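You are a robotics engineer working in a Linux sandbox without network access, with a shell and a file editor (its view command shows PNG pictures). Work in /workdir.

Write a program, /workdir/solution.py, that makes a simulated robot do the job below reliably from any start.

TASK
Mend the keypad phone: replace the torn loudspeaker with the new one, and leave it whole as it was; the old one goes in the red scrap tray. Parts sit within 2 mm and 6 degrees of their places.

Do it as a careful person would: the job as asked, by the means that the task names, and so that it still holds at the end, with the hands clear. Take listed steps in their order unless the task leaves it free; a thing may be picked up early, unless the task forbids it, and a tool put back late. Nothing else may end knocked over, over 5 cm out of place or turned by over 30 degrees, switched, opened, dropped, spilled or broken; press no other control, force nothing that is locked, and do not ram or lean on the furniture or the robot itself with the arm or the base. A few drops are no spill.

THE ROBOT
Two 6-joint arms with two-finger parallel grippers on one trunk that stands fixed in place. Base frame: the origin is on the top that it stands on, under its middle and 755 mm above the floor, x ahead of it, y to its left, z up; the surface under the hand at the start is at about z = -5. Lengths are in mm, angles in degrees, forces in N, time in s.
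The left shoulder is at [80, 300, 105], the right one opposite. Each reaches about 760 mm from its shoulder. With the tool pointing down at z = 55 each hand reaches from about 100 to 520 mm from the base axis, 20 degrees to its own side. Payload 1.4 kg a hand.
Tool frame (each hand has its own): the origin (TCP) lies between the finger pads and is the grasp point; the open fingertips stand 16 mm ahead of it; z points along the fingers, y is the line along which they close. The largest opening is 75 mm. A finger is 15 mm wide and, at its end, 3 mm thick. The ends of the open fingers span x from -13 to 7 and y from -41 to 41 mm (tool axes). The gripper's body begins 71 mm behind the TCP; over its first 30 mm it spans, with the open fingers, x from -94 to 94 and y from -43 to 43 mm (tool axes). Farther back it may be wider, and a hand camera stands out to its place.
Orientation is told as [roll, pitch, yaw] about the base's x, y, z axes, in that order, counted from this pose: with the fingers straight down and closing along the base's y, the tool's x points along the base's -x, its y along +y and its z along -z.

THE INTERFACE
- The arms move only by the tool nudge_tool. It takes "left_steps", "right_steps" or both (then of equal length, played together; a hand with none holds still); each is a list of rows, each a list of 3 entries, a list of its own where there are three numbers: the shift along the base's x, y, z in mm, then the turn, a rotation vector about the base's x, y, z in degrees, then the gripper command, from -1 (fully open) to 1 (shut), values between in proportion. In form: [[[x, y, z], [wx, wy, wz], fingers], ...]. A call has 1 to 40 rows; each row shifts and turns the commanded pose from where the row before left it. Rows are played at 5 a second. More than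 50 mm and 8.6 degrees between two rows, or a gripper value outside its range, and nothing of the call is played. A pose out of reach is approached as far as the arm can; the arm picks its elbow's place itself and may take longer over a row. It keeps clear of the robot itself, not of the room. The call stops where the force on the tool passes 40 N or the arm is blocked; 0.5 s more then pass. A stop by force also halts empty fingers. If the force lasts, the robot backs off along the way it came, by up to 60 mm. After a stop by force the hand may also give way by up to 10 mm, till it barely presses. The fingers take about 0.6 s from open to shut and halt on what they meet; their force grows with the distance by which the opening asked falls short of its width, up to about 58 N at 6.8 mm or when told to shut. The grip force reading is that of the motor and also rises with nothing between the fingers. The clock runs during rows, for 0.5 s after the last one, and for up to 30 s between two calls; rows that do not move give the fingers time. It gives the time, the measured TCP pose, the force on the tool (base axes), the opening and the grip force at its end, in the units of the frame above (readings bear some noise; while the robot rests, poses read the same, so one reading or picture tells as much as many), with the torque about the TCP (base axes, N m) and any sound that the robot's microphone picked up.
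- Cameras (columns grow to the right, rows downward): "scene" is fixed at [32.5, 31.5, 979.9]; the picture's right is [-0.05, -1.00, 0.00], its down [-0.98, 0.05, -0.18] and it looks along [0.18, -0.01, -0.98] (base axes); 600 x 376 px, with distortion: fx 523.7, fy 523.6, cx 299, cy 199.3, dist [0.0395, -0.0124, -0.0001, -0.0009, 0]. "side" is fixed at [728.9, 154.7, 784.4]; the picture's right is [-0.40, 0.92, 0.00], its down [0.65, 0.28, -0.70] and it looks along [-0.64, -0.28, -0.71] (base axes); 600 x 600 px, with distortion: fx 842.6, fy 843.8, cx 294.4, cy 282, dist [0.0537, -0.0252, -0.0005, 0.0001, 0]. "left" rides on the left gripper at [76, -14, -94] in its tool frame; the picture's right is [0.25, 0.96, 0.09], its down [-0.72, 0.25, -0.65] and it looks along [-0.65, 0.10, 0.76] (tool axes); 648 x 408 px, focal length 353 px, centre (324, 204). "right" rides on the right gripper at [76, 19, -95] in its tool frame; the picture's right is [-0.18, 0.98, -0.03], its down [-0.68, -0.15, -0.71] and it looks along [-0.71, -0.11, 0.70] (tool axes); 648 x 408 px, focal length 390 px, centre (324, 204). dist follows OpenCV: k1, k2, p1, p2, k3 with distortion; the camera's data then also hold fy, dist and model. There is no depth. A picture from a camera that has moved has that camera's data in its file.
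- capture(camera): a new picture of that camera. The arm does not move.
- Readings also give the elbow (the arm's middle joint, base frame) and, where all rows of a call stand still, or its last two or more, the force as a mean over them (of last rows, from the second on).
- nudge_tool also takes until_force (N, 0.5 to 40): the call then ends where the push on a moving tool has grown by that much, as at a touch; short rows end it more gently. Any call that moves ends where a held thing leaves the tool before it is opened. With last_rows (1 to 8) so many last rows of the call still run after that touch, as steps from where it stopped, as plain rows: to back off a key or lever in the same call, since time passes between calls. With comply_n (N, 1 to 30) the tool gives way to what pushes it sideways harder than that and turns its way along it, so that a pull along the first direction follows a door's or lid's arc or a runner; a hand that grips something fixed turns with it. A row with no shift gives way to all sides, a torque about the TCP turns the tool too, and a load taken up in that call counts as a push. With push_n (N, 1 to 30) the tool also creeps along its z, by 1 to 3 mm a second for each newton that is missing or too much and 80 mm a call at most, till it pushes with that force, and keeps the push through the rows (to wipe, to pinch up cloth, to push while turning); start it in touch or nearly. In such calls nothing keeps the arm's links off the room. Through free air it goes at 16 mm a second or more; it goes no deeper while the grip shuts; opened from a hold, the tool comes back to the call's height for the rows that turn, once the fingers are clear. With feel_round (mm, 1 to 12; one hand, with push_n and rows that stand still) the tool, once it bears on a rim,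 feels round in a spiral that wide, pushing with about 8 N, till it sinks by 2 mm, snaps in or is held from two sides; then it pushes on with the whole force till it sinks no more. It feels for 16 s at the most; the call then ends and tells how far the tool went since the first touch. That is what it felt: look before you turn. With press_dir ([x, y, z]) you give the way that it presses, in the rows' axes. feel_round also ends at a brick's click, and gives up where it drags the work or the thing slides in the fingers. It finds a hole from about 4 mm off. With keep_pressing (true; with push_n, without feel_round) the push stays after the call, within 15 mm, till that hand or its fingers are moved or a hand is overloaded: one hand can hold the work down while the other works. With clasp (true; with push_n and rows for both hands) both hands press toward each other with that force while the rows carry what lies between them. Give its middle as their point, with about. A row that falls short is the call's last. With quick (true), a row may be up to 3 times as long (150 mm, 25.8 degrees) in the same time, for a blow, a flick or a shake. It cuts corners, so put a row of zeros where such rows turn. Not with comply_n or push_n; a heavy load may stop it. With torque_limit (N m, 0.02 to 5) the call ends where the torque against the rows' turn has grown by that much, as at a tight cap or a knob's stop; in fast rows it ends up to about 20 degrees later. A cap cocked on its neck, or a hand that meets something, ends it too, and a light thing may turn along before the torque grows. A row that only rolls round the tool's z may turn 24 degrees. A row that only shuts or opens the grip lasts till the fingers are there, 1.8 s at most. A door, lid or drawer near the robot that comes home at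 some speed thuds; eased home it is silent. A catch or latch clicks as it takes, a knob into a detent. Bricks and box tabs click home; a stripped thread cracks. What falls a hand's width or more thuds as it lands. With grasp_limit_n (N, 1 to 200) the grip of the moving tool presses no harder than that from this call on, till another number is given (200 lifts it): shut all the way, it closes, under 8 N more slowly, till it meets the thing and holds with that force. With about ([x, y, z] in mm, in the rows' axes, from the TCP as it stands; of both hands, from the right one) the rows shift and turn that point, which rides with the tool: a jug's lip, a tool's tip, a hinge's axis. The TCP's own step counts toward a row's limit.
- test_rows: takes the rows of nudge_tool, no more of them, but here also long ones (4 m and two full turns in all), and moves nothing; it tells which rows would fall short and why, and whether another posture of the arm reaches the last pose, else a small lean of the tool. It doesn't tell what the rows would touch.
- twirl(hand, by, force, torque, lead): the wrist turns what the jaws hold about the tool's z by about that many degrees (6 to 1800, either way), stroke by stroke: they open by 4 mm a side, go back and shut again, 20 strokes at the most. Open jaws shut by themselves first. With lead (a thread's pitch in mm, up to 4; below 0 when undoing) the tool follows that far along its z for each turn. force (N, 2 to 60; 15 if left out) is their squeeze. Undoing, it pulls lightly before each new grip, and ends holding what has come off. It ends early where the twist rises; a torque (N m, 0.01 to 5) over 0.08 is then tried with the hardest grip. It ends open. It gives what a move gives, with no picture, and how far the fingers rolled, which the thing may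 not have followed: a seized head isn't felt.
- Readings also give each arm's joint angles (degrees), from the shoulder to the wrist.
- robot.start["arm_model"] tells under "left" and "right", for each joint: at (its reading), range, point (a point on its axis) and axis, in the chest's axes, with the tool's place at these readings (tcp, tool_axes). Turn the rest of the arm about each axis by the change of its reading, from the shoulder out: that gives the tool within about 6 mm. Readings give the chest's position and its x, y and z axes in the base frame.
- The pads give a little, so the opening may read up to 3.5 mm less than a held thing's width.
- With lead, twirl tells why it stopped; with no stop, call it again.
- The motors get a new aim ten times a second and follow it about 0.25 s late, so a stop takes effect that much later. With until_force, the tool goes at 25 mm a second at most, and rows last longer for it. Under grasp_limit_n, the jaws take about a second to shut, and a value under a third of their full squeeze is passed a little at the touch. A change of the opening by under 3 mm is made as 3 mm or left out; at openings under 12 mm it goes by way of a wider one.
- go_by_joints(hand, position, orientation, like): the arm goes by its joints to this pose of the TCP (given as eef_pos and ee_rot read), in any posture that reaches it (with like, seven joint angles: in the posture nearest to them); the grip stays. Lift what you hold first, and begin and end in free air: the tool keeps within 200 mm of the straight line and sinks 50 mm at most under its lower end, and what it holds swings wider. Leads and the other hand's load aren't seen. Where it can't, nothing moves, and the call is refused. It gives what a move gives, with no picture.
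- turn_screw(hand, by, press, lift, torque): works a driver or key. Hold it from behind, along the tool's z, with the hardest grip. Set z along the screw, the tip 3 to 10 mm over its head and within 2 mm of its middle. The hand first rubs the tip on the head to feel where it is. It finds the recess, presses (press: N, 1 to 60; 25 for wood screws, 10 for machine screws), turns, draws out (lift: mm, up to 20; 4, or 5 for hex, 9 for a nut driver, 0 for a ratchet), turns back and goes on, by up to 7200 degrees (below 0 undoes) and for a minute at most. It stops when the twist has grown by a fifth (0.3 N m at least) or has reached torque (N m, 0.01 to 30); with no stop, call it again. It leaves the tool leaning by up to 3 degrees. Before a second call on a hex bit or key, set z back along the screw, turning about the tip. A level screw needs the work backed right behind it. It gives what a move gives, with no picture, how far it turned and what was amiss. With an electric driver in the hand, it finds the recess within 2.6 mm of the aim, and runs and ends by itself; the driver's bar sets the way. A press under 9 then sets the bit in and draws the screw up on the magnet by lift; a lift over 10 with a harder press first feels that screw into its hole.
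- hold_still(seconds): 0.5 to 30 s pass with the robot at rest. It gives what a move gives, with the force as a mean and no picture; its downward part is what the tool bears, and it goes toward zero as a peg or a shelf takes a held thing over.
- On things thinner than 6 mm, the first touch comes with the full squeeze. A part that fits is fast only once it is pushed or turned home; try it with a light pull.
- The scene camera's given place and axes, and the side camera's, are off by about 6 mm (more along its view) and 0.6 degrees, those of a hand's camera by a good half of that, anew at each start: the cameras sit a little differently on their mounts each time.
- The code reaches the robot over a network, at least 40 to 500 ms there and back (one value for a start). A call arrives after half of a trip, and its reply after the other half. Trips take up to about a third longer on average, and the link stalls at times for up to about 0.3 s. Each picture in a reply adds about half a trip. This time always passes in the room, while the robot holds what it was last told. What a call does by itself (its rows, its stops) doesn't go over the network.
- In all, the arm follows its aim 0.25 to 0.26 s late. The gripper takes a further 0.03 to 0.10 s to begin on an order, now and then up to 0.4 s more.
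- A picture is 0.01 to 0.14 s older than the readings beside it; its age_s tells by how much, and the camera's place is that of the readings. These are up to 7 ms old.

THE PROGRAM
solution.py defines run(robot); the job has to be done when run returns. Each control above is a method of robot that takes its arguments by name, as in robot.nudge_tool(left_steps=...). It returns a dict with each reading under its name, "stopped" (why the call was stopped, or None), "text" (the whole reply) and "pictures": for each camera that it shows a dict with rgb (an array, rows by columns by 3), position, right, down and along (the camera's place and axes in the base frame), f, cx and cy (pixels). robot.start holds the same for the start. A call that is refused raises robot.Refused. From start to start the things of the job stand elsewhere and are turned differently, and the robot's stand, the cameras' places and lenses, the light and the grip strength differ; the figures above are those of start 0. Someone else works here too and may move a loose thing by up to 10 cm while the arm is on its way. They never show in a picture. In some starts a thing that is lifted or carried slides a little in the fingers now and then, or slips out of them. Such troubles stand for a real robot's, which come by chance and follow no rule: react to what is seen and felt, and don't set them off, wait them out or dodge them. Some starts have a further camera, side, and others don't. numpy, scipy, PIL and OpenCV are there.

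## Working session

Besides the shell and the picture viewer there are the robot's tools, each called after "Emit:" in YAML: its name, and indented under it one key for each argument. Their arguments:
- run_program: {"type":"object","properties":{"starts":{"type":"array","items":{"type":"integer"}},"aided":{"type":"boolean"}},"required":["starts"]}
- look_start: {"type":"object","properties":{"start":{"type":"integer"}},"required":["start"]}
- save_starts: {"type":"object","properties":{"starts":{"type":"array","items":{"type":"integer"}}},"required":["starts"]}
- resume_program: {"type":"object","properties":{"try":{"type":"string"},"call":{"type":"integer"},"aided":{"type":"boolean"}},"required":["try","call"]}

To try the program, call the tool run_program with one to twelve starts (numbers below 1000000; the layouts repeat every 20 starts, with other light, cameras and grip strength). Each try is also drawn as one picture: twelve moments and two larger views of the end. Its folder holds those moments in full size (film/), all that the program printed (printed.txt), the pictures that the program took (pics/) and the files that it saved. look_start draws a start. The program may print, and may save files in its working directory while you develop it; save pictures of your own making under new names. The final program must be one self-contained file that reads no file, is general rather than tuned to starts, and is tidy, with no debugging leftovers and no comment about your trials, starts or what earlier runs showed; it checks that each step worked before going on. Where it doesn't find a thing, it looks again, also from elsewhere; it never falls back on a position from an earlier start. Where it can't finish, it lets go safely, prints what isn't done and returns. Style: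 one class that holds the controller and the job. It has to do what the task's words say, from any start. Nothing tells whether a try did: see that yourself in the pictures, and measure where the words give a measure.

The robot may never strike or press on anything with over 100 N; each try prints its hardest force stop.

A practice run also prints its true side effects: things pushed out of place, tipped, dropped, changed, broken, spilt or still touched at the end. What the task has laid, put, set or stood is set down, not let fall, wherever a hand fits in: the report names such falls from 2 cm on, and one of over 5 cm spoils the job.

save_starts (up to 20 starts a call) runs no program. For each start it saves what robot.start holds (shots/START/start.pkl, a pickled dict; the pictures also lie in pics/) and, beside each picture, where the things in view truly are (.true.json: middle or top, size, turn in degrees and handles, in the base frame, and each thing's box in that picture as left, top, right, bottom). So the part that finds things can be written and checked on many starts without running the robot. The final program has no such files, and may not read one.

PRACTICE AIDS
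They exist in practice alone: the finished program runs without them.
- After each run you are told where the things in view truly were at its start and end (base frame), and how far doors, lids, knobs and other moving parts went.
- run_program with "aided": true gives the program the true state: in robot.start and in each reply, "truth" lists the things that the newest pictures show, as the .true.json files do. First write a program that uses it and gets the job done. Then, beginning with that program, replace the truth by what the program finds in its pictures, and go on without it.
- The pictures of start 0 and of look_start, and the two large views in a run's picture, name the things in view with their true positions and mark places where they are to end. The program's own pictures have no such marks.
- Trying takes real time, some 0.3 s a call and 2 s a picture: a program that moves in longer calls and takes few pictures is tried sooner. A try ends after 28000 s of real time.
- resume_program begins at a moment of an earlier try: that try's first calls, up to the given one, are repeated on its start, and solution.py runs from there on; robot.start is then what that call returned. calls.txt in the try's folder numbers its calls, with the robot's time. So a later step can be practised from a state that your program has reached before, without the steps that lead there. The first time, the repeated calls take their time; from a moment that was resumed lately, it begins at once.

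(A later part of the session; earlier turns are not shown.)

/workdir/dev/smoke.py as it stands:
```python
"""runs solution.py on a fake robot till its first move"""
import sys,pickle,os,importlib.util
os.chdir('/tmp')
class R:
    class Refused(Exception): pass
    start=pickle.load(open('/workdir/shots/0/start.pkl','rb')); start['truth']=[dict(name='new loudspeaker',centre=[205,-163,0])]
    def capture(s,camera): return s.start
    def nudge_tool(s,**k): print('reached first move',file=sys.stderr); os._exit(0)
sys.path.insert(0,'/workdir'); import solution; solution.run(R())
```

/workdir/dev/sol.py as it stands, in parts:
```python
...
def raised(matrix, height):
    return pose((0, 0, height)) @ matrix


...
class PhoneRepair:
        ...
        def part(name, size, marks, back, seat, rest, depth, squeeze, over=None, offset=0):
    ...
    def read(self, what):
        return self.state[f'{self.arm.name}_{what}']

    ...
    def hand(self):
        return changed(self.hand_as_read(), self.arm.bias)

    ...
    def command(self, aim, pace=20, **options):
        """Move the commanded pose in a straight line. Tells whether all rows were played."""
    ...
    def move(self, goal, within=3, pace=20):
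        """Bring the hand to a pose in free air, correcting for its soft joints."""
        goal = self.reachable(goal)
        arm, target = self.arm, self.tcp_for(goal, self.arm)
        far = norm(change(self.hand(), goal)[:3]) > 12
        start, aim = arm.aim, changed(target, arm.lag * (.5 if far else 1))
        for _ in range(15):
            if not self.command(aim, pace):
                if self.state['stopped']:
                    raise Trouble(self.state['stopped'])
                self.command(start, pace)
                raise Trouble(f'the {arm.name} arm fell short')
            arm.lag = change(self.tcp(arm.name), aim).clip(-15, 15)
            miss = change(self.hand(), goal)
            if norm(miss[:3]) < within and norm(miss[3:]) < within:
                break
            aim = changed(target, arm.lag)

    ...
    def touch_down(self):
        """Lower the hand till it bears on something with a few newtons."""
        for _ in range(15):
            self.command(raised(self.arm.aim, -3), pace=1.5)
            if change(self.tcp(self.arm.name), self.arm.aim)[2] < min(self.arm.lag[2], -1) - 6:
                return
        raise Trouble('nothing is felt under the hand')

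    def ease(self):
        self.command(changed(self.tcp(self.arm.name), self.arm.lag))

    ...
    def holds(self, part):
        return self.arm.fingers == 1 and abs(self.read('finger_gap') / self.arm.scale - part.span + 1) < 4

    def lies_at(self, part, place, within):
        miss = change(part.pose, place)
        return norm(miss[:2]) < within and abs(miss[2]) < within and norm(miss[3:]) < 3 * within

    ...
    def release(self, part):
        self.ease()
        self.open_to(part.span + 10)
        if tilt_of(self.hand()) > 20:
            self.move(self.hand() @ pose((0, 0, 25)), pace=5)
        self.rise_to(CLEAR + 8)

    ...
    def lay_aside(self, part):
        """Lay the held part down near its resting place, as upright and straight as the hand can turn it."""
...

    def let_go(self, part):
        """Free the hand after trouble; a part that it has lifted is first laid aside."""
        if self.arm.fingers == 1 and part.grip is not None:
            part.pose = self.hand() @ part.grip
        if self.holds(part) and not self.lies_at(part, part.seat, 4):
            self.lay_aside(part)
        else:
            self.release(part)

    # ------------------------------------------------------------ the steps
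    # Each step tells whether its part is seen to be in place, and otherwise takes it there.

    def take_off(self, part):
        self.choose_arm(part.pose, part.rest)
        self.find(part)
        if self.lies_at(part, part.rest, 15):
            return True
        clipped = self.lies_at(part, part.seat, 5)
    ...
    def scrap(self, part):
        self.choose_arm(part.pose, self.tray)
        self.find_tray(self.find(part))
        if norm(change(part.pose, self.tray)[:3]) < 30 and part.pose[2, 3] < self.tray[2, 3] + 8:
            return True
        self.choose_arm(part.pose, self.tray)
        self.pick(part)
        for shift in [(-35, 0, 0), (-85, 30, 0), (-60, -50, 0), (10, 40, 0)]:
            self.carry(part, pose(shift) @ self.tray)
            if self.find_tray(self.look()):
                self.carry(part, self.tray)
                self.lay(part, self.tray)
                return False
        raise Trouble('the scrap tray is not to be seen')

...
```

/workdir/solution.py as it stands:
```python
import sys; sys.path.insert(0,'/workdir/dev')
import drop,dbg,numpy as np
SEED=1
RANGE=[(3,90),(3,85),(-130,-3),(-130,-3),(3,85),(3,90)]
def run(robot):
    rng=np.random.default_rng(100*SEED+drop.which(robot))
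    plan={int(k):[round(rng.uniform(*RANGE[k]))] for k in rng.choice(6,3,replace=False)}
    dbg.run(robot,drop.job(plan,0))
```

```bash
cd /workdir/dev && python - <<'E'
s=open('tail.py').read()
def rep(a,b):
    global s
    assert s.count(a)==1,a
    s=s.replace(a,b)
old=s[s.index("    def let_go(self, part):"):s.index("    # ------------------------------------------------------------ the steps")]
rep(old,'''    def let_go(self, part):
        """Free the hand after trouble. A lifted part is laid aside or, failing that, set down where it is."""
        if self.arm.fingers == 1 and part.grip is not None:
            part.pose = self.hand() @ part.grip
        if self.holds(part) and not self.lies_at(part, part.seat, 4):
            with suppress(Trouble):
                self.lay_aside(part)
                return
        if self.holds(part):
            self.ease()
            self.touch_down()
        self.release(part)

''')
rep("""        for _ in range(15):
            self.command(raised(self.arm.aim, -3), pace=1.5)""","""        for _ in range(20):
            self.command(raised(self.arm.aim, -3), pace=1.5)""")
rep("self.tray)[:3]) < 30 and","self.tray)[:3]) < 42 and")
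open('tail.py','w').write(s)
E
cat head.py tail.py > sol.py; awk 'length>120' sol.py; cp sol.py ../solution.py; cp sol.py sol_039.py; python smoke.py 2>&1 | tail -1
```

```text
reached first move
```

Emit:
run_program:
  starts: [112,113,114,115,116,117,118,119,120,126,128,129]

```text
start 112: the program ran to its end; ended at 359 s after 355 calls; force stops 0; side effects: none; picture: runs/039_start112/film.png
truly, at the start (base frame, mm): new loudspeaker middle [258.0, -128.0, 10.0], turned -80.0 degrees; phone body middle [279.0, 7.0, 20.0], turned -80.0 degrees; back cover middle [279.0, 7.0, 28.0], turned -80.0 degrees; red scrap tray top [355.0, -111.0, 4.0], turned -80.0 degrees; sponge middle [311.0, -255.0, 10.0]; empty yellow-topped sleeve middle [271.0, 299.0, -5.0]; parcel scale tare button middle [526.0, -247.0, 13.0], slid to -0.0 (shut 0.0, open 2.0); print key middle [542.0, 194.0, 76.0], slid to -0.0 (shut 0.0, open 2.0); label printer middle [558.0, 224.0, 35.0], turned -84.0 degrees; bare phone case middle [247.0, 414.0, -1.0], turned -85.0 degrees; label printer lid middle [606.0, 229.0, 80.0], turned to -0.0 degrees (shut 0.0, open 105.0); scrap tray middle [355.0, -111.0, 11.0], turned -80.0 degrees; label roll middle [606.0, 229.0, 40.0], turned -84.0 degrees; parcel scale middle [605.0, -183.0, 3.0], turned -84.0 degrees; sealer time dial middle [332.0, 552.0, 28.0], turned to -45.0 degrees (shut -45.0, open 45.0); sealer arm middle [489.0, 569.0, 146.0], turned to -20.0 degrees (shut -20.0, open 0.0)
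truly, at the end (base frame, mm): new loudspeaker middle [300.0, 10.0, 26.0], turned -79.0 degrees; phone body middle [279.0, 6.0, 20.0], turned -80.0 degrees; back cover middle [279.0, 6.0, 28.0], turned -80.0 degrees; torn loudspeaker middle [358.0, -114.0, 7.0], turned -82.0 degrees; red scrap tray top [355.0, -111.0, 4.0], turned -80.0 degrees; sponge middle [311.0, -255.0, 10.0]; empty yellow-topped sleeve middle [271.0, 299.0, -5.0]; parcel scale tare button middle [526.0, -247.0, 13.0], slid to -0.0 (shut 0.0, open 2.0); print key middle [542.0, 194.0, 76.0], slid to -0.0 (shut 0.0, open 2.0); label printer middle [558.0, 224.0, 35.0], turned -84.0 degrees; bare phone case middle [247.0, 414.0, -1.0], turned -85.0 degrees; scrap tray middle [355.0, -111.0, 11.0], turned -80.0 degrees; label printer lid middle [606.0, 229.0, 80.0], turned to -0.0 degrees (shut 0.0, open 105.0); label roll middle [606.0, 229.0, 40.0], turned -84.0 degrees; parcel scale middle [605.0, -183.0, 3.0], turned -84.0 degrees; sealer time dial middle [332.0, 552.0, 28.0], turned to -45.0 degrees (shut -45.0, open 45.0)
truly, parts that move: parcel scale tare button slides from 0 (shut) to 2 (open) mm: -0 at the start, -0 to -0 on the way, -0 at the end; print key slides from 0 (shut) to 2 (open) mm: -0 at the start, -0 to -0 on the way, -0 at the end; label printer lid turns from 0 (shut) to 105 (open) degrees: -0 at the start, -0 to -0 on the way, -0 at the end; sealer time dial turns from -45 (shut) to 45 (open) degrees: -45 at the start, -45 to -45 on the way, -45 at the end; sealer arm turns from -20 (shut) to 0 (open) degrees: -20 at the start, -20 to -20 on the way, -20 at the end; curing lamp start key slides from 0 (shut) to 2 (open) mm: -0 at the start, -0 to -0 on the way, -0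 at the end; curing lamp drawer slides from 0 (shut) to 175 (open) mm: 0 at the start, 0 to 0 on the way, 0 at the end
The phone is mended.

start 113: the program ran to its end; ended at 341 s after 333 calls; force stops 0; side effects: none; picture: runs/039_start113/film.png
truly, at the start (base frame, mm): new loudspeaker middle [222.0, -158.0, 15.0], turned -87.0 degrees; phone body middle [262.0, -13.0, 26.0], turned -87.0 degrees; back cover middle [262.0, -13.0, 34.0], turned -87.0 degrees; red scrap tray top [331.0, -152.0, 6.0], turned -87.0 degrees; sponge middle [301.0, -278.0, 12.0]; empty yellow-topped sleeve middle [289.0, 277.0, -2.0]; scrap tray middle [331.0, -152.0, 13.0], turned -87.0 degrees; bare phone case middle [255.0, 382.0, 2.0], turned -85.0 degrees; parcel scale tare button middle [536.0, -193.0, 15.0], slid to -0.0 (shut 0.0, open 2.0); print key middle [553.0, 159.0, 79.0], slid to -0.0 (shut 0.0, open 2.0); label printer middle [571.0, 188.0, 37.0], turned -87.0 degrees; label printer lid middle [620.0, 191.0, 82.0], turned to -0.0 degrees (shut 0.0, open 105.0); parcel scale middle [634.0, -221.0, 5.0], turned -139.0 degrees; heat sealer middle [535.0, 449.0, 54.0], turned -87.0 degrees; curing lamp start key middle [532.0, -26.0, 59.0], slid to -0.0 (shut 0.0, open 2.0); repair board middle [307.0, -10.0, 10.0], turned -87.0 degrees
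truly, at the end (base frame, mm): new loudspeaker middle [286.0, -11.0, 32.0], turned -87.0 degrees; phone body middle [262.0, -13.0, 26.0], turned -87.0 degrees; back cover middle [262.0, -13.0, 34.0], turned -87.0 degrees; torn loudspeaker middle [333.0, -153.0, 10.0], turned -87.0 degrees; red scrap tray top [331.0, -152.0, 6.0], turned -87.0 degrees; sponge middle [301.0, -278.0, 12.0]; empty yellow-topped sleeve middle [289.0, 277.0, -2.0]; scrap tray middle [331.0, -152.0, 13.0], turned -87.0 degrees; bare phone case middle [255.0, 382.0, 2.0], turned -85.0 degrees; parcel scale tare button middle [536.0, -193.0, 15.0], slid to -0.0 (shut 0.0, open 2.0); print key middle [553.0, 159.0, 79.0], slid to -0.0 (shut 0.0, open 2.0); label printer middle [571.0, 188.0, 37.0], turned -87.0 degrees; label printer lid middle [620.0, 191.0, 82.0], turned to -0.0 degrees (shut 0.0, open 105.0); parcel scale middle [634.0, -221.0, 5.0], turned -139.0 degrees; heat sealer middle [535.0, 449.0, 54.0], turned -87.0 degrees; curing lamp start key middle [532.0, -26.0, 59.0], slid to -0.0 (shut 0.0, open 2.0)
truly, parts that move: parcel scale tare button slides from 0 (shut) to 2 (open) mm: -0 at the start, -0 to -0 on the way, -0 at the end; print key slides from 0 (shut) to 2 (open) mm: -0 at the start, -0 to -0 on the way, -0 at the end; label printer lid turns from 0 (shut) to 105 (open) degrees: -0 at the start, -0 to -0 on the way, -0 at the end; curing lamp start key slides from 0 (shut) to 2 (open) mm: -0 at the start, -0 to -0 on the way, -0 at the end; curing lamp drawer slides from 0 (shut) to 175 (open) mm: 0 at the start, 0 to 0 on the way, 0 at the end
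The phone is mended.

start 114: the program ran to its end; ended at 386 s after 377 calls; force stops 0; side effects: none; picture: runs/039_start114/film.png
truly, at the start (base frame, mm): new loudspeaker middle [230.0, -103.0, 12.0], turned -85.0 degrees; phone body middle [262.0, 30.0, 22.0], turned -85.0 degrees; back cover middle [262.0, 30.0, 29.0], turned -85.0 degrees; red scrap tray top [328.0, -94.0, 5.0], turned -85.0 degrees; parcel scale tare button middle [498.0, -238.0, 14.0], slid to -0.0 (shut 0.0, open 2.0); sponge middle [283.0, -235.0, 11.0]; print key middle [536.0, 202.0, 78.0], slid to -0.0 (shut 0.0, open 2.0); empty yellow-topped sleeve middle [271.0, 320.0, -3.0]; label printer middle [553.0, 231.0, 36.0], turned -87.0 degrees; label printer lid middle [602.0, 234.0, 81.0], turned to -0.0 degrees (shut 0.0, open 105.0); label roll middle [602.0, 234.0, 42.0], turned -87.0 degrees; bare phone case middle [232.0, 423.0, 1.0], turned -87.0 degrees; scrap tray middle [328.0, -94.0, 11.0], turned -85.0 degrees; parcel scale middle [580.0, -178.0, 4.0], turned -87.0 degrees; packed phone case middle [635.0, 385.0, 44.0], turned -87.0 degrees; sealer time dial middle [344.0, 570.0, 29.0], turned to -45.0 degrees (shut -45.0, open 45.0)
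truly, at the end (base frame, mm): new loudspeaker middle [283.0, 31.0, 28.0], turned -85.0 degrees; phone body middle [262.0, 30.0, 22.0], turned -85.0 degrees; back cover middle [262.0, 30.0, 29.0], turned -85.0 degrees; torn loudspeaker middle [329.0, -94.0, 8.0], turned -85.0 degrees; red scrap tray top [328.0, -94.0, 5.0], turned -85.0 degrees; parcel scale tare button middle [498.0, -238.0, 14.0], slid to -0.0 (shut 0.0, open 2.0); sponge middle [283.0, -235.0, 11.0]; print key middle [536.0, 202.0, 78.0], slid to -0.0 (shut 0.0, open 2.0); empty yellow-topped sleeve middle [271.0, 320.0, -3.0]; label printer middle [553.0, 231.0, 36.0], turned -87.0 degrees; label printer lid middle [602.0, 234.0, 81.0], turned to -0.0 degrees (shut 0.0, open 105.0); scrap tray middle [328.0, -94.0, 11.0], turned -85.0 degrees; bare phone case middle [232.0, 423.0, 1.0], turned -87.0 degrees; parcel scale middle [580.0, -178.0, 4.0], turned -87.0 degrees; packed phone case middle [635.0, 385.0, 44.0], turned -87.0 degrees; sealer time dial middle [344.0, 570.0, 29.0], turned to -45.0 degrees (shut -45.0, open 45.0)
truly, parts that move: parcel scale tare button slides from 0 (shut) to 2 (open) mm: -0 at the start, -0 to -0 on the way, -0 at the end; print key slides from 0 (shut) to 2 (open) mm: -0 at the start, -0 to -0 on the way, -0 at the end; label printer lid turns from 0 (shut) to 105 (open) degrees: -0 at the start, -0 to -0 on the way, -0 at the end; sealer time dial turns from -45 (shut) to 45 (open) degrees: -45 at the start, -45 to -45 on the way, -45 at the end; curing lamp start key slides from 0 (shut) to 2 (open) mm: -0 at the start, -0 to -0 on the way, -0 at the end; curing lamp drawer slides from 0 (shut) to 175 (open) mm: 0 at the start, 0 to 0 on the way, 0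 at the end
The phone is mended.

start 115: the program ran to its end; ended at 302 s after 318 calls; force stops 0; side effects: none; picture: runs/039_start115/film.png
truly, at the start (base frame, mm): new loudspeaker middle [198.0, -115.0, 13.0], turned -91.0 degrees; phone body middle [247.0, 21.0, 23.0], turned -91.0 degrees; back cover middle [247.0, 21.0, 32.0], turned -91.0 degrees; red scrap tray top [302.0, -117.0, 5.0], turned -91.0 degrees; parcel scale tare button middle [496.0, -231.0, 14.0], slid to -0.0 (shut 0.0, open 2.0); print key middle [521.0, 189.0, 78.0], slid to -0.0 (shut 0.0, open 2.0); sponge middle [267.0, -247.0, 12.0]; empty yellow-topped sleeve middle [256.0, 308.0, -3.0]; label printer middle [538.0, 218.0, 36.0], turned -87.0 degrees; label printer lid middle [587.0, 221.0, 82.0], turned to -0.0 degrees (shut 0.0, open 105.0); label roll middle [587.0, 221.0, 42.0], turned -87.0 degrees; scrap tray middle [302.0, -117.0, 12.0], turned -91.0 degrees; parcel scale middle [570.0, -160.0, 4.0], turned -79.0 degrees; bare phone case middle [203.0, 436.0, 1.0], turned -93.0 degrees; sealer time dial middle [330.0, 558.0, 29.0], turned to -45.0 degrees (shut -45.0, open 45.0); heat sealer middle [503.0, 479.0, 53.0], turned -87.0 degrees
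truly, at the end (base frame, mm): new loudspeaker middle [270.0, 21.0, 30.0], turned -91.0 degrees; phone body middle [247.0, 21.0, 23.0], turned -91.0 degrees; back cover middle [247.0, 21.0, 32.0], turned -91.0 degrees; torn loudspeaker middle [303.0, -117.0, 9.0], turned -91.0 degrees; red scrap tray top [302.0, -117.0, 5.0], turned -91.0 degrees; parcel scale tare button middle [496.0, -231.0, 14.0], slid to -0.0 (shut 0.0, open 2.0); print key middle [521.0, 189.0, 78.0], slid to -0.0 (shut 0.0, open 2.0); sponge middle [267.0, -247.0, 12.0]; empty yellow-topped sleeve middle [256.0, 308.0, -3.0]; label printer middle [538.0, 218.0, 36.0], turned -87.0 degrees; label printer lid middle [587.0, 221.0, 82.0], turned to -0.0 degrees (shut 0.0, open 105.0); scrap tray middle [302.0, -117.0, 12.0], turned -91.0 degrees; parcel scale middle [570.0, -160.0, 4.0], turned -79.0 degrees; bare phone case middle [203.0, 436.0, 1.0], turned -93.0 degrees; sealer time dial middle [330.0, 558.0, 29.0], turned to -45.0 degrees (shut -45.0, open 45.0); heat sealer middle [503.0, 479.0, 53.0], turned -87.0 degrees
truly, parts that move: parcel scale tare button slides from 0 (shut) to 2 (open) mm: -0 at the start, -0 to -0 on the way, -0 at the end; print key slides from 0 (shut) to 2 (open) mm: -0 at the start, -0 to -0 on the way, -0 at the end; label printer lid turns from 0 (shut) to 105 (open) degrees: -0 at the start, -0 to -0 on the way, -0 at the end; sealer time dial turns from -45 (shut) to 45 (open) degrees: -45 at the start, -45 to -45 on the way, -45 at the end; curing lamp start key slides from 0 (shut) to 2 (open) mm: -0 at the start, -0 to -0 on the way, -0 at the end; curing lamp drawer slides from 0 (shut) to 175 (open) mm: 0 at the start, 0 to 0 on the way, 0 at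 the end
The phone is mended.

start 116: the program ran to its end; ended at 365 s after 355 calls; force stops 0; side effects: none; picture: runs/039_start116/film.png
truly, at the start (base frame, mm): new loudspeaker middle [186.0, -160.0, 15.0], turned -95.0 degrees; phone body middle [246.0, -26.0, 26.0], turned -95.0 degrees; back cover middle [246.0, -26.0, 34.0], turned -95.0 degrees; red scrap tray top [292.0, -170.0, 7.0], turned -95.0 degrees; parcel scale tare button middle [498.0, -308.0, 16.0], slid to -0.0 (shut 0.0, open 2.0); empty yellow-topped sleeve middle [294.0, 267.0, -1.0]; bare phone case middle [265.0, 388.0, 3.0], turned -90.0 degrees; sponge middle [232.0, -285.0, 13.0]; scrap tray middle [292.0, -170.0, 14.0], turned -95.0 degrees; sealer time dial middle [400.0, 504.0, 31.0], turned to -45.0 degrees (shut -45.0, open 45.0); parcel scale middle [594.0, -274.0, 6.0], turned -103.0 degrees; print key middle [541.0, 114.0, 80.0], slid to -0.0 (shut 0.0, open 2.0); label printer middle [562.0, 141.0, 38.0], turned -94.0 degrees; curing lamp start key middle [494.0, -67.0, 60.0], slid to -0.0 (shut 0.0, open 2.0); sealer arm middle [557.0, 492.0, 149.0], turned to -20.0 degrees (shut -20.0, open 0.0); bare phone case middle [270.0, 492.0, 3.0], turned -92.0 degrees
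truly, at the end (base frame, mm): new loudspeaker middle [268.0, -28.0, 32.0], turned -95.0 degrees; phone body middle [246.0, -26.0, 26.0], turned -95.0 degrees; back cover middle [246.0, -26.0, 34.0], turned -95.0 degrees; torn loudspeaker middle [293.0, -171.0, 11.0], turned -93.0 degrees; red scrap tray top [292.0, -170.0, 7.0], turned -95.0 degrees; parcel scale tare button middle [498.0, -308.0, 16.0], slid to -0.0 (shut 0.0, open 2.0); empty yellow-topped sleeve middle [294.0, 267.0, -1.0]; bare phone case middle [265.0, 388.0, 3.0], turned -90.0 degrees; sponge middle [232.0, -285.0, 13.0]; scrap tray middle [292.0, -170.0, 14.0], turned -95.0 degrees; parcel scale middle [594.0, -274.0, 6.0], turned -103.0 degrees; sealer time dial middle [400.0, 504.0, 31.0], turned to -45.0 degrees (shut -45.0, open 45.0); print key middle [541.0, 114.0, 80.0], slid to -0.0 (shut 0.0, open 2.0); label printer middle [562.0, 141.0, 38.0], turned -94.0 degrees; curing lamp start key middle [494.0, -67.0, 60.0], slid to -0.0 (shut 0.0, open 2.0); bare phone case middle [270.0, 492.0, 3.0], turned -92.0 degrees
truly, parts that move: parcel scale tare button slides from 0 (shut) to 2 (open) mm: -0 at the start, -0 to -0 on the way, -0 at the end; sealer time dial turns from -45 (shut) to 45 (open) degrees: -45 at the start, -45 to -45 on the way, -45 at the end; print key slides from 0 (shut) to 2 (open) mm: -0 at the start, -0 to -0 on the way, -0 at the end; curing lamp start key slides from 0 (shut) to 2 (open) mm: -0 at the start, -0 to -0 on the way, -0 at the end; sealer arm turns from -20 (shut) to 0 (open) degrees: -20 at the start, -20 to -20 on the way, -20 at the end; label printer lid turns from 0 (shut) to 105 (open) degrees: -0 at the start, -0 to -0 on the way, -0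 at the end; curing lamp drawer slides from 0 (shut) to 175 (open) mm: 0 at the start, 0 to 0 on the way, 0 at the end
The phone is mended.

start 117: the program ran to its end; ended at 361 s after 342 calls; force stops 0; side effects: none; picture: runs/039_start117/film.png
truly, at the start (base frame, mm): new loudspeaker middle [190.0, -110.0, 17.0], turned -84.0 degrees; phone body middle [224.0, 34.0, 28.0], turned -84.0 degrees; back cover middle [224.0, 34.0, 36.0], turned -84.0 degrees; red scrap tray top [297.0, -100.0, 9.0], turned -84.0 degrees; print key middle [507.0, 218.0, 81.0], slid to -0.0 (shut 0.0, open 2.0); parcel scale tare button middle [481.0, -198.0, 18.0], slid to -0.0 (shut 0.0, open 2.0); label printer middle [523.0, 248.0, 40.0], turned -84.0 degrees; sponge middle [273.0, -229.0, 15.0]; label printer lid middle [572.0, 253.0, 85.0], turned to -0.0 degrees (shut 0.0, open 105.0); label roll middle [572.0, 253.0, 45.0], turned -84.0 degrees; empty yellow-topped sleeve middle [238.0, 325.0, 0.0]; scrap tray middle [297.0, -100.0, 15.0], turned -84.0 degrees; parcel scale middle [559.0, -133.0, 8.0], turned -83.0 degrees; curing lamp drawer middle [520.0, 67.0, 12.0], slid to 0.0 (shut 0.0, open 175.0); label printer cord middle [660.0, 297.0, 14.0]; curing lamp start key middle [493.0, 32.0, 61.0], slid to -0.0 (shut 0.0, open 2.0)
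truly, at the end (base frame, mm): new loudspeaker middle [247.0, 36.0, 34.0], turned -85.0 degrees; phone body middle [224.0, 34.0, 28.0], turned -84.0 degrees; back cover middle [224.0, 34.0, 36.0], turned -84.0 degrees; torn loudspeaker middle [296.0, -102.0, 12.0], turned -85.0 degrees; red scrap tray top [297.0, -100.0, 9.0], turned -84.0 degrees; print key middle [507.0, 218.0, 81.0], slid to -0.0 (shut 0.0, open 2.0); parcel scale tare button middle [481.0, -198.0, 18.0], slid to -0.0 (shut 0.0, open 2.0); label printer middle [523.0, 248.0, 40.0], turned -84.0 degrees; sponge middle [273.0, -229.0, 15.0]; label printer lid middle [572.0, 253.0, 85.0], turned to -0.0 degrees (shut 0.0, open 105.0); empty yellow-topped sleeve middle [238.0, 325.0, 0.0]; scrap tray middle [297.0, -100.0, 15.0], turned -84.0 degrees; parcel scale middle [559.0, -133.0, 8.0], turned -83.0 degrees; curing lamp drawer middle [520.0, 67.0, 12.0], slid to 0.0 (shut 0.0, open 175.0); label printer cord middle [660.0, 297.0, 14.0]; curing lamp start key middle [493.0, 32.0, 61.0], slid to -0.0 (shut 0.0, open 2.0)
truly, parts that move: print key slides from 0 (shut) to 2 (open) mm: -0 at the start, -0 to -0 on the way, -0 at the end; parcel scale tare button slides from 0 (shut) to 2 (open) mm: -0 at the start, -0 to -0 on the way, -0 at the end; label printer lid turns from 0 (shut) to 105 (open) degrees: -0 at the start, -0 to -0 on the way, -0 at the end; curing lamp drawer slides from 0 (shut) to 175 (open) mm: 0 at the start, 0 to 0 on the way, 0 at the end; curing lamp start key slides from 0 (shut) to 2 (open) mm: -0 at the start, -0 to -0 on the way, -0 at the end
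The phone is mended.

start 118: the program ran to its end; ended at 371 s after 312 calls; force stops 0; side effects: none; picture: runs/039_start118/film.png
truly, at the start (base frame, mm): new loudspeaker middle [175.0, -126.0, 11.0], turned -93.0 degrees; phone body middle [230.0, 13.0, 21.0], turned -93.0 degrees; back cover middle [230.0, 13.0, 30.0], turned -93.0 degrees; red scrap tray top [283.0, -132.0, 3.0], turned -93.0 degrees; parcel scale tare button middle [453.0, -313.0, 11.0], slid to -0.0 (shut 0.0, open 2.0); empty yellow-topped sleeve middle [274.0, 298.0, -6.0]; parcel scale middle [542.0, -263.0, 1.0], turned -93.0 degrees; print key middle [526.0, 155.0, 75.0], slid to -0.0 (shut 0.0, open 2.0); sponge middle [233.0, -256.0, 8.0]; bare phone case middle [271.0, 414.0, -2.0], turned -87.0 degrees; label printer middle [546.0, 182.0, 33.0], turned -92.0 degrees; scrap tray middle [283.0, -132.0, 10.0], turned -93.0 degrees; label printer lid middle [595.0, 180.0, 78.0], turned to -0.0 degrees (shut 0.0, open 105.0); sealer arm middle [529.0, 533.0, 144.0], turned to -20.0 degrees (shut -20.0, open 0.0); bare phone case middle [262.0, 510.0, -2.0], turned -88.0 degrees; heat sealer middle [536.0, 445.0, 50.0], turned -92.0 degrees
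truly, at the end (base frame, mm): new loudspeaker middle [252.0, 12.0, 28.0], turned -93.0 degrees; phone body middle [230.0, 13.0, 21.0], turned -93.0 degrees; back cover middle [230.0, 13.0, 30.0], turned -93.0 degrees; torn loudspeaker middle [283.0, -132.0, 7.0], turned -91.0 degrees; red scrap tray top [282.0, -130.0, 3.0], turned -93.0 degrees; parcel scale tare button middle [453.0, -313.0, 11.0], slid to -0.0 (shut 0.0, open 2.0); empty yellow-topped sleeve middle [274.0, 298.0, -6.0]; parcel scale middle [542.0, -263.0, 1.0], turned -93.0 degrees; print key middle [526.0, 155.0, 75.0], slid to -0.0 (shut 0.0, open 2.0); sponge middle [233.0, -256.0, 8.0]; bare phone case middle [271.0, 414.0, -2.0], turned -87.0 degrees; label printer middle [546.0, 182.0, 33.0], turned -92.0 degrees; label printer lid middle [595.0, 180.0, 78.0], turned to -0.0 degrees (shut 0.0, open 105.0); scrap tray middle [282.0, -130.0, 10.0], turned -93.0 degrees; sealer arm middle [529.0, 533.0, 144.0], turned to -20.0 degrees (shut -20.0, open 0.0); bare phone case middle [262.0, 510.0, -2.0], turned -88.0 degrees
truly, parts that move: parcel scale tare button slides from 0 (shut) to 2 (open) mm: -0 at the start, -0 to -0 on the way, -0 at the end; print key slides from 0 (shut) to 2 (open) mm: -0 at the start, -0 to -0 on the way, -0 at the end; label printer lid turns from 0 (shut) to 105 (open) degrees: -0 at the start, -0 to -0 on the way, -0 at the end; sealer arm turns from -20 (shut) to 0 (open) degrees: -20 at the start, -20 to -20 on the way, -20 at the end; curing lamp start key slides from 0 (shut) to 2 (open) mm: -0 at the start, -0 to -0 on the way, -0 at the end; curing lamp drawer slides from 0 (shut) to 175 (open) mm: 0 at the start, 0 to 0 on the way, 0 at the end
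The phone is mended.

start 119: the program ran to its end; ended at 338 s after 363 calls; force stops 0; side effects: none; picture: runs/039_start119/film.png
truly, at the start (base frame, mm): new loudspeaker middle [223.0, -154.0, 13.0], turned -92.0 degrees; phone body middle [271.0, -24.0, 23.0], turned -92.0 degrees; back cover middle [271.0, -24.0, 30.0], turned -92.0 degrees; red scrap tray top [324.0, -156.0, 6.0], turned -92.0 degrees; sponge middle [293.0, -294.0, 12.0]; empty yellow-topped sleeve middle [287.0, 261.0, -3.0]; parcel scale tare button middle [531.0, -314.0, 15.0], slid to -0.0 (shut 0.0, open 2.0); scrap tray middle [324.0, -156.0, 13.0], turned -92.0 degrees; print key middle [550.0, 140.0, 78.0], slid to -0.0 (shut 0.0, open 2.0); bare phone case middle [218.0, 371.0, 1.0], turned -88.0 degrees; sealer time dial middle [363.0, 510.0, 30.0], turned to -45.0 degrees (shut -45.0, open 45.0); label printer middle [568.0, 169.0, 37.0], turned -87.0 degrees; parcel scale middle [622.0, -268.0, 5.0], turned -96.0 degrees; label printer lid middle [617.0, 171.0, 82.0], turned to -0.0 degrees (shut 0.0, open 105.0); sealer arm middle [520.0, 517.0, 148.0], turned to -20.0 degrees (shut -20.0, open 0.0); bare phone case middle [252.0, 480.0, 1.0], turned -89.0 degrees
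truly, at the end (base frame, mm): new loudspeaker middle [293.0, -24.0, 29.0], turned -91.0 degrees; phone body middle [271.0, -24.0, 23.0], turned -92.0 degrees; back cover middle [271.0, -24.0, 30.0], turned -92.0 degrees; torn loudspeaker middle [326.0, -159.0, 9.0], turned -91.0 degrees; red scrap tray top [324.0, -156.0, 6.0], turned -92.0 degrees; sponge middle [293.0, -294.0, 12.0]; empty yellow-topped sleeve middle [287.0, 261.0, -3.0]; parcel scale tare button middle [531.0, -314.0, 15.0], slid to -0.0 (shut 0.0, open 2.0); scrap tray middle [324.0, -156.0, 13.0], turned -92.0 degrees; print key middle [550.0, 140.0, 78.0], slid to -0.0 (shut 0.0, open 2.0); bare phone case middle [218.0, 371.0, 1.0], turned -88.0 degrees; label printer middle [568.0, 169.0, 37.0], turned -87.0 degrees; sealer time dial middle [363.0, 510.0, 30.0], turned to -45.0 degrees (shut -45.0, open 45.0); label printer lid middle [617.0, 171.0, 82.0], turned to -0.0 degrees (shut 0.0, open 105.0); parcel scale middle [622.0, -268.0, 5.0], turned -96.0 degrees; label roll middle [617.0, 171.0, 42.0], turned -87.0 degrees
truly, parts that move: parcel scale tare button slides from 0 (shut) to 2 (open) mm: -0 at the start, -0 to -0 on the way, -0 at the end; print key slides from 0 (shut) to 2 (open) mm: -0 at the start, -0 to -0 on the way, -0 at the end; sealer time dial turns from -45 (shut) to 45 (open) degrees: -45 at the start, -45 to -45 on the way, -45 at the end; label printer lid turns from 0 (shut) to 105 (open) degrees: -0 at the start, -0 to -0 on the way, -0 at the end; sealer arm turns from -20 (shut) to 0 (open) degrees: -20 at the start, -20 to -20 on the way, -20 at the end; curing lamp start key slides from 0 (shut) to 2 (open) mm: -0 at the start, -0 to -0 on the way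, -0 at the end; curing lamp drawer slides from 0 (shut) to 175 (open) mm: 0 at the start, 0 to 0 on the way, 0 at the end
The phone is mended.

start 120: the program ran to its end; ended at 368 s after 348 calls; force stops 0; side effects: none; picture: runs/039_start120/film.png
truly, at the start (base frame, mm): new loudspeaker middle [205.0, -163.0, 11.0], turned -94.0 degrees; phone body middle [257.0, -40.0, 21.0], turned -94.0 degrees; back cover middle [257.0, -40.0, 28.0], turned -94.0 degrees; red scrap tray top [301.0, -170.0, 5.0], turned -94.0 degrees; parcel scale tare button middle [475.0, -275.0, 14.0], slid to -0.0 (shut 0.0, open 2.0); bare phone case middle [332.0, 355.0, 1.0], turned -90.0 degrees; empty yellow-topped sleeve middle [316.0, 244.0, -4.0]; sponge middle [256.0, -308.0, 11.0]; scrap tray middle [301.0, -170.0, 12.0], turned -94.0 degrees; sealer time dial middle [421.0, 482.0, 29.0], turned to -45.0 degrees (shut -45.0, open 45.0); parcel scale middle [575.0, -295.0, 4.0], turned -134.0 degrees; bare phone case middle [308.0, 465.0, 1.0], turned -96.0 degrees; curing lamp start key middle [518.0, -89.0, 58.0], slid to -0.0 (shut 0.0, open 2.0); heat sealer middle [583.0, 382.0, 52.0], turned -94.0 degrees; print key middle [563.0, 93.0, 78.0], slid to -0.0 (shut 0.0, open 2.0); label printer middle [584.0, 119.0, 36.0], turned -94.0 degrees
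truly, at the end (base frame, mm): new loudspeaker middle [278.0, -41.0, 26.0], turned -94.0 degrees; phone battery middle [232.0, -38.0, 27.0], turned -94.0 degrees; phone body middle [257.0, -40.0, 21.0], turned -94.0 degrees; speaker shield middle [286.0, -42.0, 28.0], turned -94.0 degrees; back cover middle [257.0, -40.0, 28.0], turned -94.0 degrees; torn loudspeaker middle [305.0, -173.0, 8.0], turned -95.0 degrees; red scrap tray top [301.0, -170.0, 5.0], turned -94.0 degrees; parcel scale tare button middle [475.0, -275.0, 14.0], slid to -0.0 (shut 0.0, open 2.0); bare phone case middle [332.0, 355.0, 1.0], turned -90.0 degrees; empty yellow-topped sleeve middle [316.0, 244.0, -4.0]; sponge middle [256.0, -308.0, 11.0]; scrap tray middle [301.0, -170.0, 12.0], turned -94.0 degrees; parcel scale middle [575.0, -295.0, 4.0], turned -134.0 degrees; bare phone case middle [308.0, 465.0, 1.0], turned -96.0 degrees; curing lamp start key middle [518.0, -89.0, 58.0], slid to -0.0 (shut 0.0, open 2.0); heat sealer middle [583.0, 382.0, 52.0], turned -94.0 degrees
truly, parts that move: parcel scale tare button slides from 0 (shut) to 2 (open) mm: -0 at the start, -0 to -0 on the way, -0 at the end; sealer time dial turns from -45 (shut) to 45 (open) degrees: -45 at the start, -45 to -45 on the way, -45 at the end; curing lamp start key slides from 0 (shut) to 2 (open) mm: -0 at the start, -0 to -0 on the way, -0 at the end; print key slides from 0 (shut) to 2 (open) mm: -0 at the start, -0 to -0 on the way, -0 at the end; label printer lid turns from 0 (shut) to 105 (open) degrees: -0 at the start, -0 to -0 on the way, -0 at the end; curing lamp drawer slides from 0 (shut) to 175 (open) mm: 0 at the start, 0 to 0 on the way, 0 at the end
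The phone is mended.

start 126: the program ran to its end; ended at 342 s after 355 calls; force stops 0; side effects: none; picture: runs/039_start126/film.png
truly, at the start (base frame, mm): new loudspeaker middle [179.0, -139.0, 19.0], turned -85.0 degrees; phone body middle [216.0, 11.0, 30.0], turned -85.0 degrees; back cover middle [216.0, 11.0, 38.0], turned -85.0 degrees; red scrap tray top [290.0, -129.0, 10.0], turned -85.0 degrees; print key middle [504.0, 191.0, 82.0], slid to -0.0 (shut 0.0, open 2.0); label printer middle [520.0, 220.0, 41.0], turned -85.0 degrees; sponge middle [263.0, -253.0, 16.0]; label printer lid middle [569.0, 225.0, 86.0], turned to -0.0 degrees (shut 0.0, open 105.0); empty yellow-topped sleeve middle [236.0, 302.0, 1.0]; label roll middle [569.0, 225.0, 46.0], turned -85.0 degrees; parcel scale tare button middle [505.0, -165.0, 19.0], slid to -0.0 (shut 0.0, open 2.0); scrap tray middle [290.0, -129.0, 18.0], turned -85.0 degrees; bare phone case middle [191.0, 411.0, 5.0], turned -92.0 degrees; parcel scale middle [606.0, -180.0, 9.0], turned -131.0 degrees; label printer cord middle [658.0, 268.0, 16.0]; heat sealer middle [477.0, 480.0, 57.0], turned -85.0 degrees
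truly, at the end (base frame, mm): new loudspeaker middle [240.0, 13.0, 36.0], turned -85.0 degrees; phone body middle [216.0, 11.0, 30.0], turned -85.0 degrees; back cover middle [216.0, 11.0, 38.0], turned -85.0 degrees; torn loudspeaker middle [290.0, -131.0, 14.0], turned -81.0 degrees; red scrap tray top [290.0, -129.0, 10.0], turned -85.0 degrees; print key middle [504.0, 191.0, 82.0], slid to -0.0 (shut 0.0, open 2.0); label printer middle [520.0, 220.0, 41.0], turned -85.0 degrees; sponge middle [263.0, -253.0, 16.0]; label printer lid middle [569.0, 225.0, 86.0], turned to -0.0 degrees (shut 0.0, open 105.0); parcel scale tare button middle [505.0, -165.0, 19.0], slid to -0.0 (shut 0.0, open 2.0); empty yellow-topped sleeve middle [236.0, 302.0, 1.0]; scrap tray middle [290.0, -129.0, 18.0], turned -85.0 degrees; parcel scale middle [606.0, -180.0, 9.0], turned -131.0 degrees; bare phone case middle [191.0, 411.0, 5.0], turned -92.0 degrees; label printer cord middle [658.0, 268.0, 16.0]; heat sealer middle [477.0, 480.0, 57.0], turned -85.0 degrees
truly, parts that move: print key slides from 0 (shut) to 2 (open) mm: -0 at the start, -0 to -0 on the way, -0 at the end; label printer lid turns from 0 (shut) to 105 (open) degrees: -0 at the start, -0 to -0 on the way, -0 at the end; parcel scale tare button slides from 0 (shut) to 2 (open) mm: -0 at the start, -0 to -0 on the way, -0 at the end; sealer arm turns from -20 (shut) to 0 (open) degrees: -20 at the start, -20 to -20 on the way, -20 at the end; sealer time dial turns from -45 (shut) to 45 (open) degrees: -45 at the start, -45 to -45 on the way, -45 at the end; curing lamp start key slides from 0 (shut) to 2 (open) mm: -0 at the start, -0 to -0 on the way, -0 at the end; curing lamp drawer slides from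 0 (shut) to 175 (open) mm: 0 at the start, 0 to 0 on the way, 0 at the end
The phone is mended.

start 128: the program ran to its end; ended at 366 s after 350 calls; force stops 0; side effects: none; picture: runs/039_start128/film.png
truly, at the start (base frame, mm): new loudspeaker middle [223.0, -220.0, 10.0], turned -88.0 degrees; phone body middle [262.0, -91.0, 20.0], turned -88.0 degrees; back cover middle [262.0, -91.0, 27.0], turned -88.0 degrees; red scrap tray top [320.0, -217.0, 4.0], turned -88.0 degrees; parcel scale tare button middle [506.0, -305.0, 13.0], slid to -0.0 (shut 0.0, open 2.0); scrap tray middle [320.0, -217.0, 11.0], turned -88.0 degrees; bare phone case middle [287.0, 335.0, -1.0], turned -88.0 degrees; sponge middle [280.0, -337.0, 10.0]; empty yellow-topped sleeve middle [288.0, 218.0, -5.0]; sealer time dial middle [370.0, 465.0, 28.0], turned to -45.0 degrees (shut -45.0, open 45.0); bare phone case middle [259.0, 438.0, -1.0], turned -91.0 degrees; heat sealer middle [540.0, 381.0, 51.0], turned -89.0 degrees; parcel scale middle [597.0, -260.0, 3.0], turned -97.0 degrees; curing lamp start key middle [520.0, -94.0, 56.0], slid to -0.0 (shut 0.0, open 2.0); print key middle [548.0, 91.0, 76.0], slid to -0.0 (shut 0.0, open 2.0); repair board middle [302.0, -90.0, 6.0], turned -88.0 degrees
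truly, at the end (base frame, mm): new loudspeaker middle [283.0, -90.0, 26.0], turned -88.0 degrees; phone body middle [262.0, -91.0, 20.0], turned -88.0 degrees; speaker shield middle [291.0, -90.0, 27.0], turned -88.0 degrees; back cover middle [262.0, -91.0, 27.0], turned -88.0 degrees; torn loudspeaker middle [324.0, -218.0, 7.0], turned -88.0 degrees; red scrap tray top [320.0, -217.0, 4.0], turned -88.0 degrees; parcel scale tare button middle [506.0, -305.0, 13.0], slid to -0.0 (shut 0.0, open 2.0); scrap tray middle [320.0, -217.0, 11.0], turned -88.0 degrees; bare phone case middle [287.0, 335.0, -1.0], turned -88.0 degrees; sponge middle [280.0, -337.0, 10.0]; empty yellow-topped sleeve middle [288.0, 218.0, -5.0]; bare phone case middle [259.0, 438.0, -1.0], turned -91.0 degrees; heat sealer middle [540.0, 381.0, 51.0], turned -89.0 degrees; parcel scale middle [597.0, -260.0, 3.0], turned -97.0 degrees; curing lamp start key middle [520.0, -94.0, 56.0], slid to -0.0 (shut 0.0, open 2.0); print key middle [548.0, 91.0, 76.0], slid to -0.0 (shut 0.0, open 2.0)
truly, parts that move: parcel scale tare button slides from 0 (shut) to 2 (open) mm: -0 at the start, -0 to -0 on the way, -0 at the end; sealer time dial turns from -45 (shut) to 45 (open) degrees: -45 at the start, -45 to -45 on the way, -45 at the end; curing lamp start key slides from 0 (shut) to 2 (open) mm: -0 at the start, -0 to -0 on the way, -0 at the end; print key slides from 0 (shut) to 2 (open) mm: -0 at the start, -0 to -0 on the way, -0 at the end; label printer lid turns from 0 (shut) to 105 (open) degrees: -0 at the start, -0 to -0 on the way, -0 at the end; curing lamp drawer slides from 0 (shut) to 175 (open) mm: 0 at the start, 0 to 0 on the way, 0 at the end
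The phone is mended.

start 129: the program ran to its end; ended at 344 s after 348 calls; force stops 0; side effects: none; picture: runs/039_start129/film.png
truly, at the start (base frame, mm): new loudspeaker middle [173.0, -134.0, 9.0], turned -92.0 degrees; phone body middle [221.0, -11.0, 18.0], turned -92.0 degrees; back cover middle [221.0, -11.0, 26.0], turned -92.0 degrees; red scrap tray top [269.0, -138.0, 2.0], turned -92.0 degrees; parcel scale tare button middle [495.0, -347.0, 12.0], slid to -0.0 (shut 0.0, open 2.0); empty yellow-topped sleeve middle [275.0, 269.0, -6.0]; parcel scale middle [534.0, -252.0, 2.0], turned -55.0 degrees; bare phone case middle [260.0, 395.0, -2.0], turned -90.0 degrees; sponge middle [212.0, -283.0, 9.0]; print key middle [521.0, 116.0, 75.0], slid to -0.0 (shut 0.0, open 2.0); scrap tray middle [269.0, -138.0, 10.0], turned -92.0 degrees; label printer middle [542.0, 143.0, 34.0], turned -94.0 degrees; curing lamp start key middle [475.0, -65.0, 55.0], slid to -0.0 (shut 0.0, open 2.0); label printer lid middle [591.0, 139.0, 79.0], turned to -0.0 degrees (shut 0.0, open 105.0); heat sealer middle [542.0, 406.0, 50.0], turned -94.0 degrees; bare phone case middle [277.0, 496.0, -2.0], turned -90.0 degrees
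truly, at the end (base frame, mm): new loudspeaker middle [242.0, -11.0, 24.0], turned -93.0 degrees; phone battery middle [196.0, -10.0, 24.0], turned -92.0 degrees; phone body middle [221.0, -11.0, 18.0], turned -92.0 degrees; speaker shield middle [250.0, -12.0, 25.0], turned -93.0 degrees; back cover middle [221.0, -11.0, 26.0], turned -92.0 degrees; torn loudspeaker middle [272.0, -139.0, 6.0], turned -92.0 degrees; red scrap tray top [269.0, -138.0, 2.0], turned -92.0 degrees; parcel scale tare button middle [495.0, -347.0, 12.0], slid to -0.0 (shut 0.0, open 2.0); empty yellow-topped sleeve middle [275.0, 269.0, -6.0]; parcel scale middle [534.0, -252.0, 2.0], turned -55.0 degrees; bare phone case middle [260.0, 395.0, -2.0], turned -90.0 degrees; sponge middle [212.0, -283.0, 9.0]; print key middle [521.0, 116.0, 75.0], slid to -0.0 (shut 0.0, open 2.0); scrap tray middle [269.0, -138.0, 10.0], turned -92.0 degrees; label printer middle [542.0, 143.0, 34.0], turned -94.0 degrees; curing lamp start key middle [475.0, -65.0, 55.0], slid to -0.0 (shut 0.0, open 2.0)
truly, parts that move: parcel scale tare button slides from 0 (shut) to 2 (open) mm: -0 at the start, -0 to -0 on the way, -0 at the end; print key slides from 0 (shut) to 2 (open) mm: -0 at the start, -0 to -0 on the way, -0 at the end; curing lamp start key slides from 0 (shut) to 2 (open) mm: -0 at the start, -0 to -0 on the way, -0 at the end; label printer lid turns from 0 (shut) to 105 (open) degrees: -0 at the start, -0 to -0 on the way, -0 at the end; curing lamp drawer slides from 0 (shut) to 175 (open) mm: 0 at the start, 0 to 0 on the way, 0 at the end
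The phone is mended.
```

```bash
cd /workdir && cmp solution.py dev/sol_039.py && echo same && wc solution.py && ls runs | tail -15 && ls runs/039_start112 runs/039_start118
```

```text
same
 1010  5745 48782 solution.py
038_start7
038_start8
038_start9
039_start112
039_start113
039_start114
039_start115
039_start116
039_start117
039_start118
039_start119
039_start120
039_start126
039_start128
039_start129
runs/039_start112:
calls.txt
film
film.png
pics
printed.txt
solution.py

runs/039_start118:
calls.txt
film
film.png
pics
printed.txt
solution.py
```

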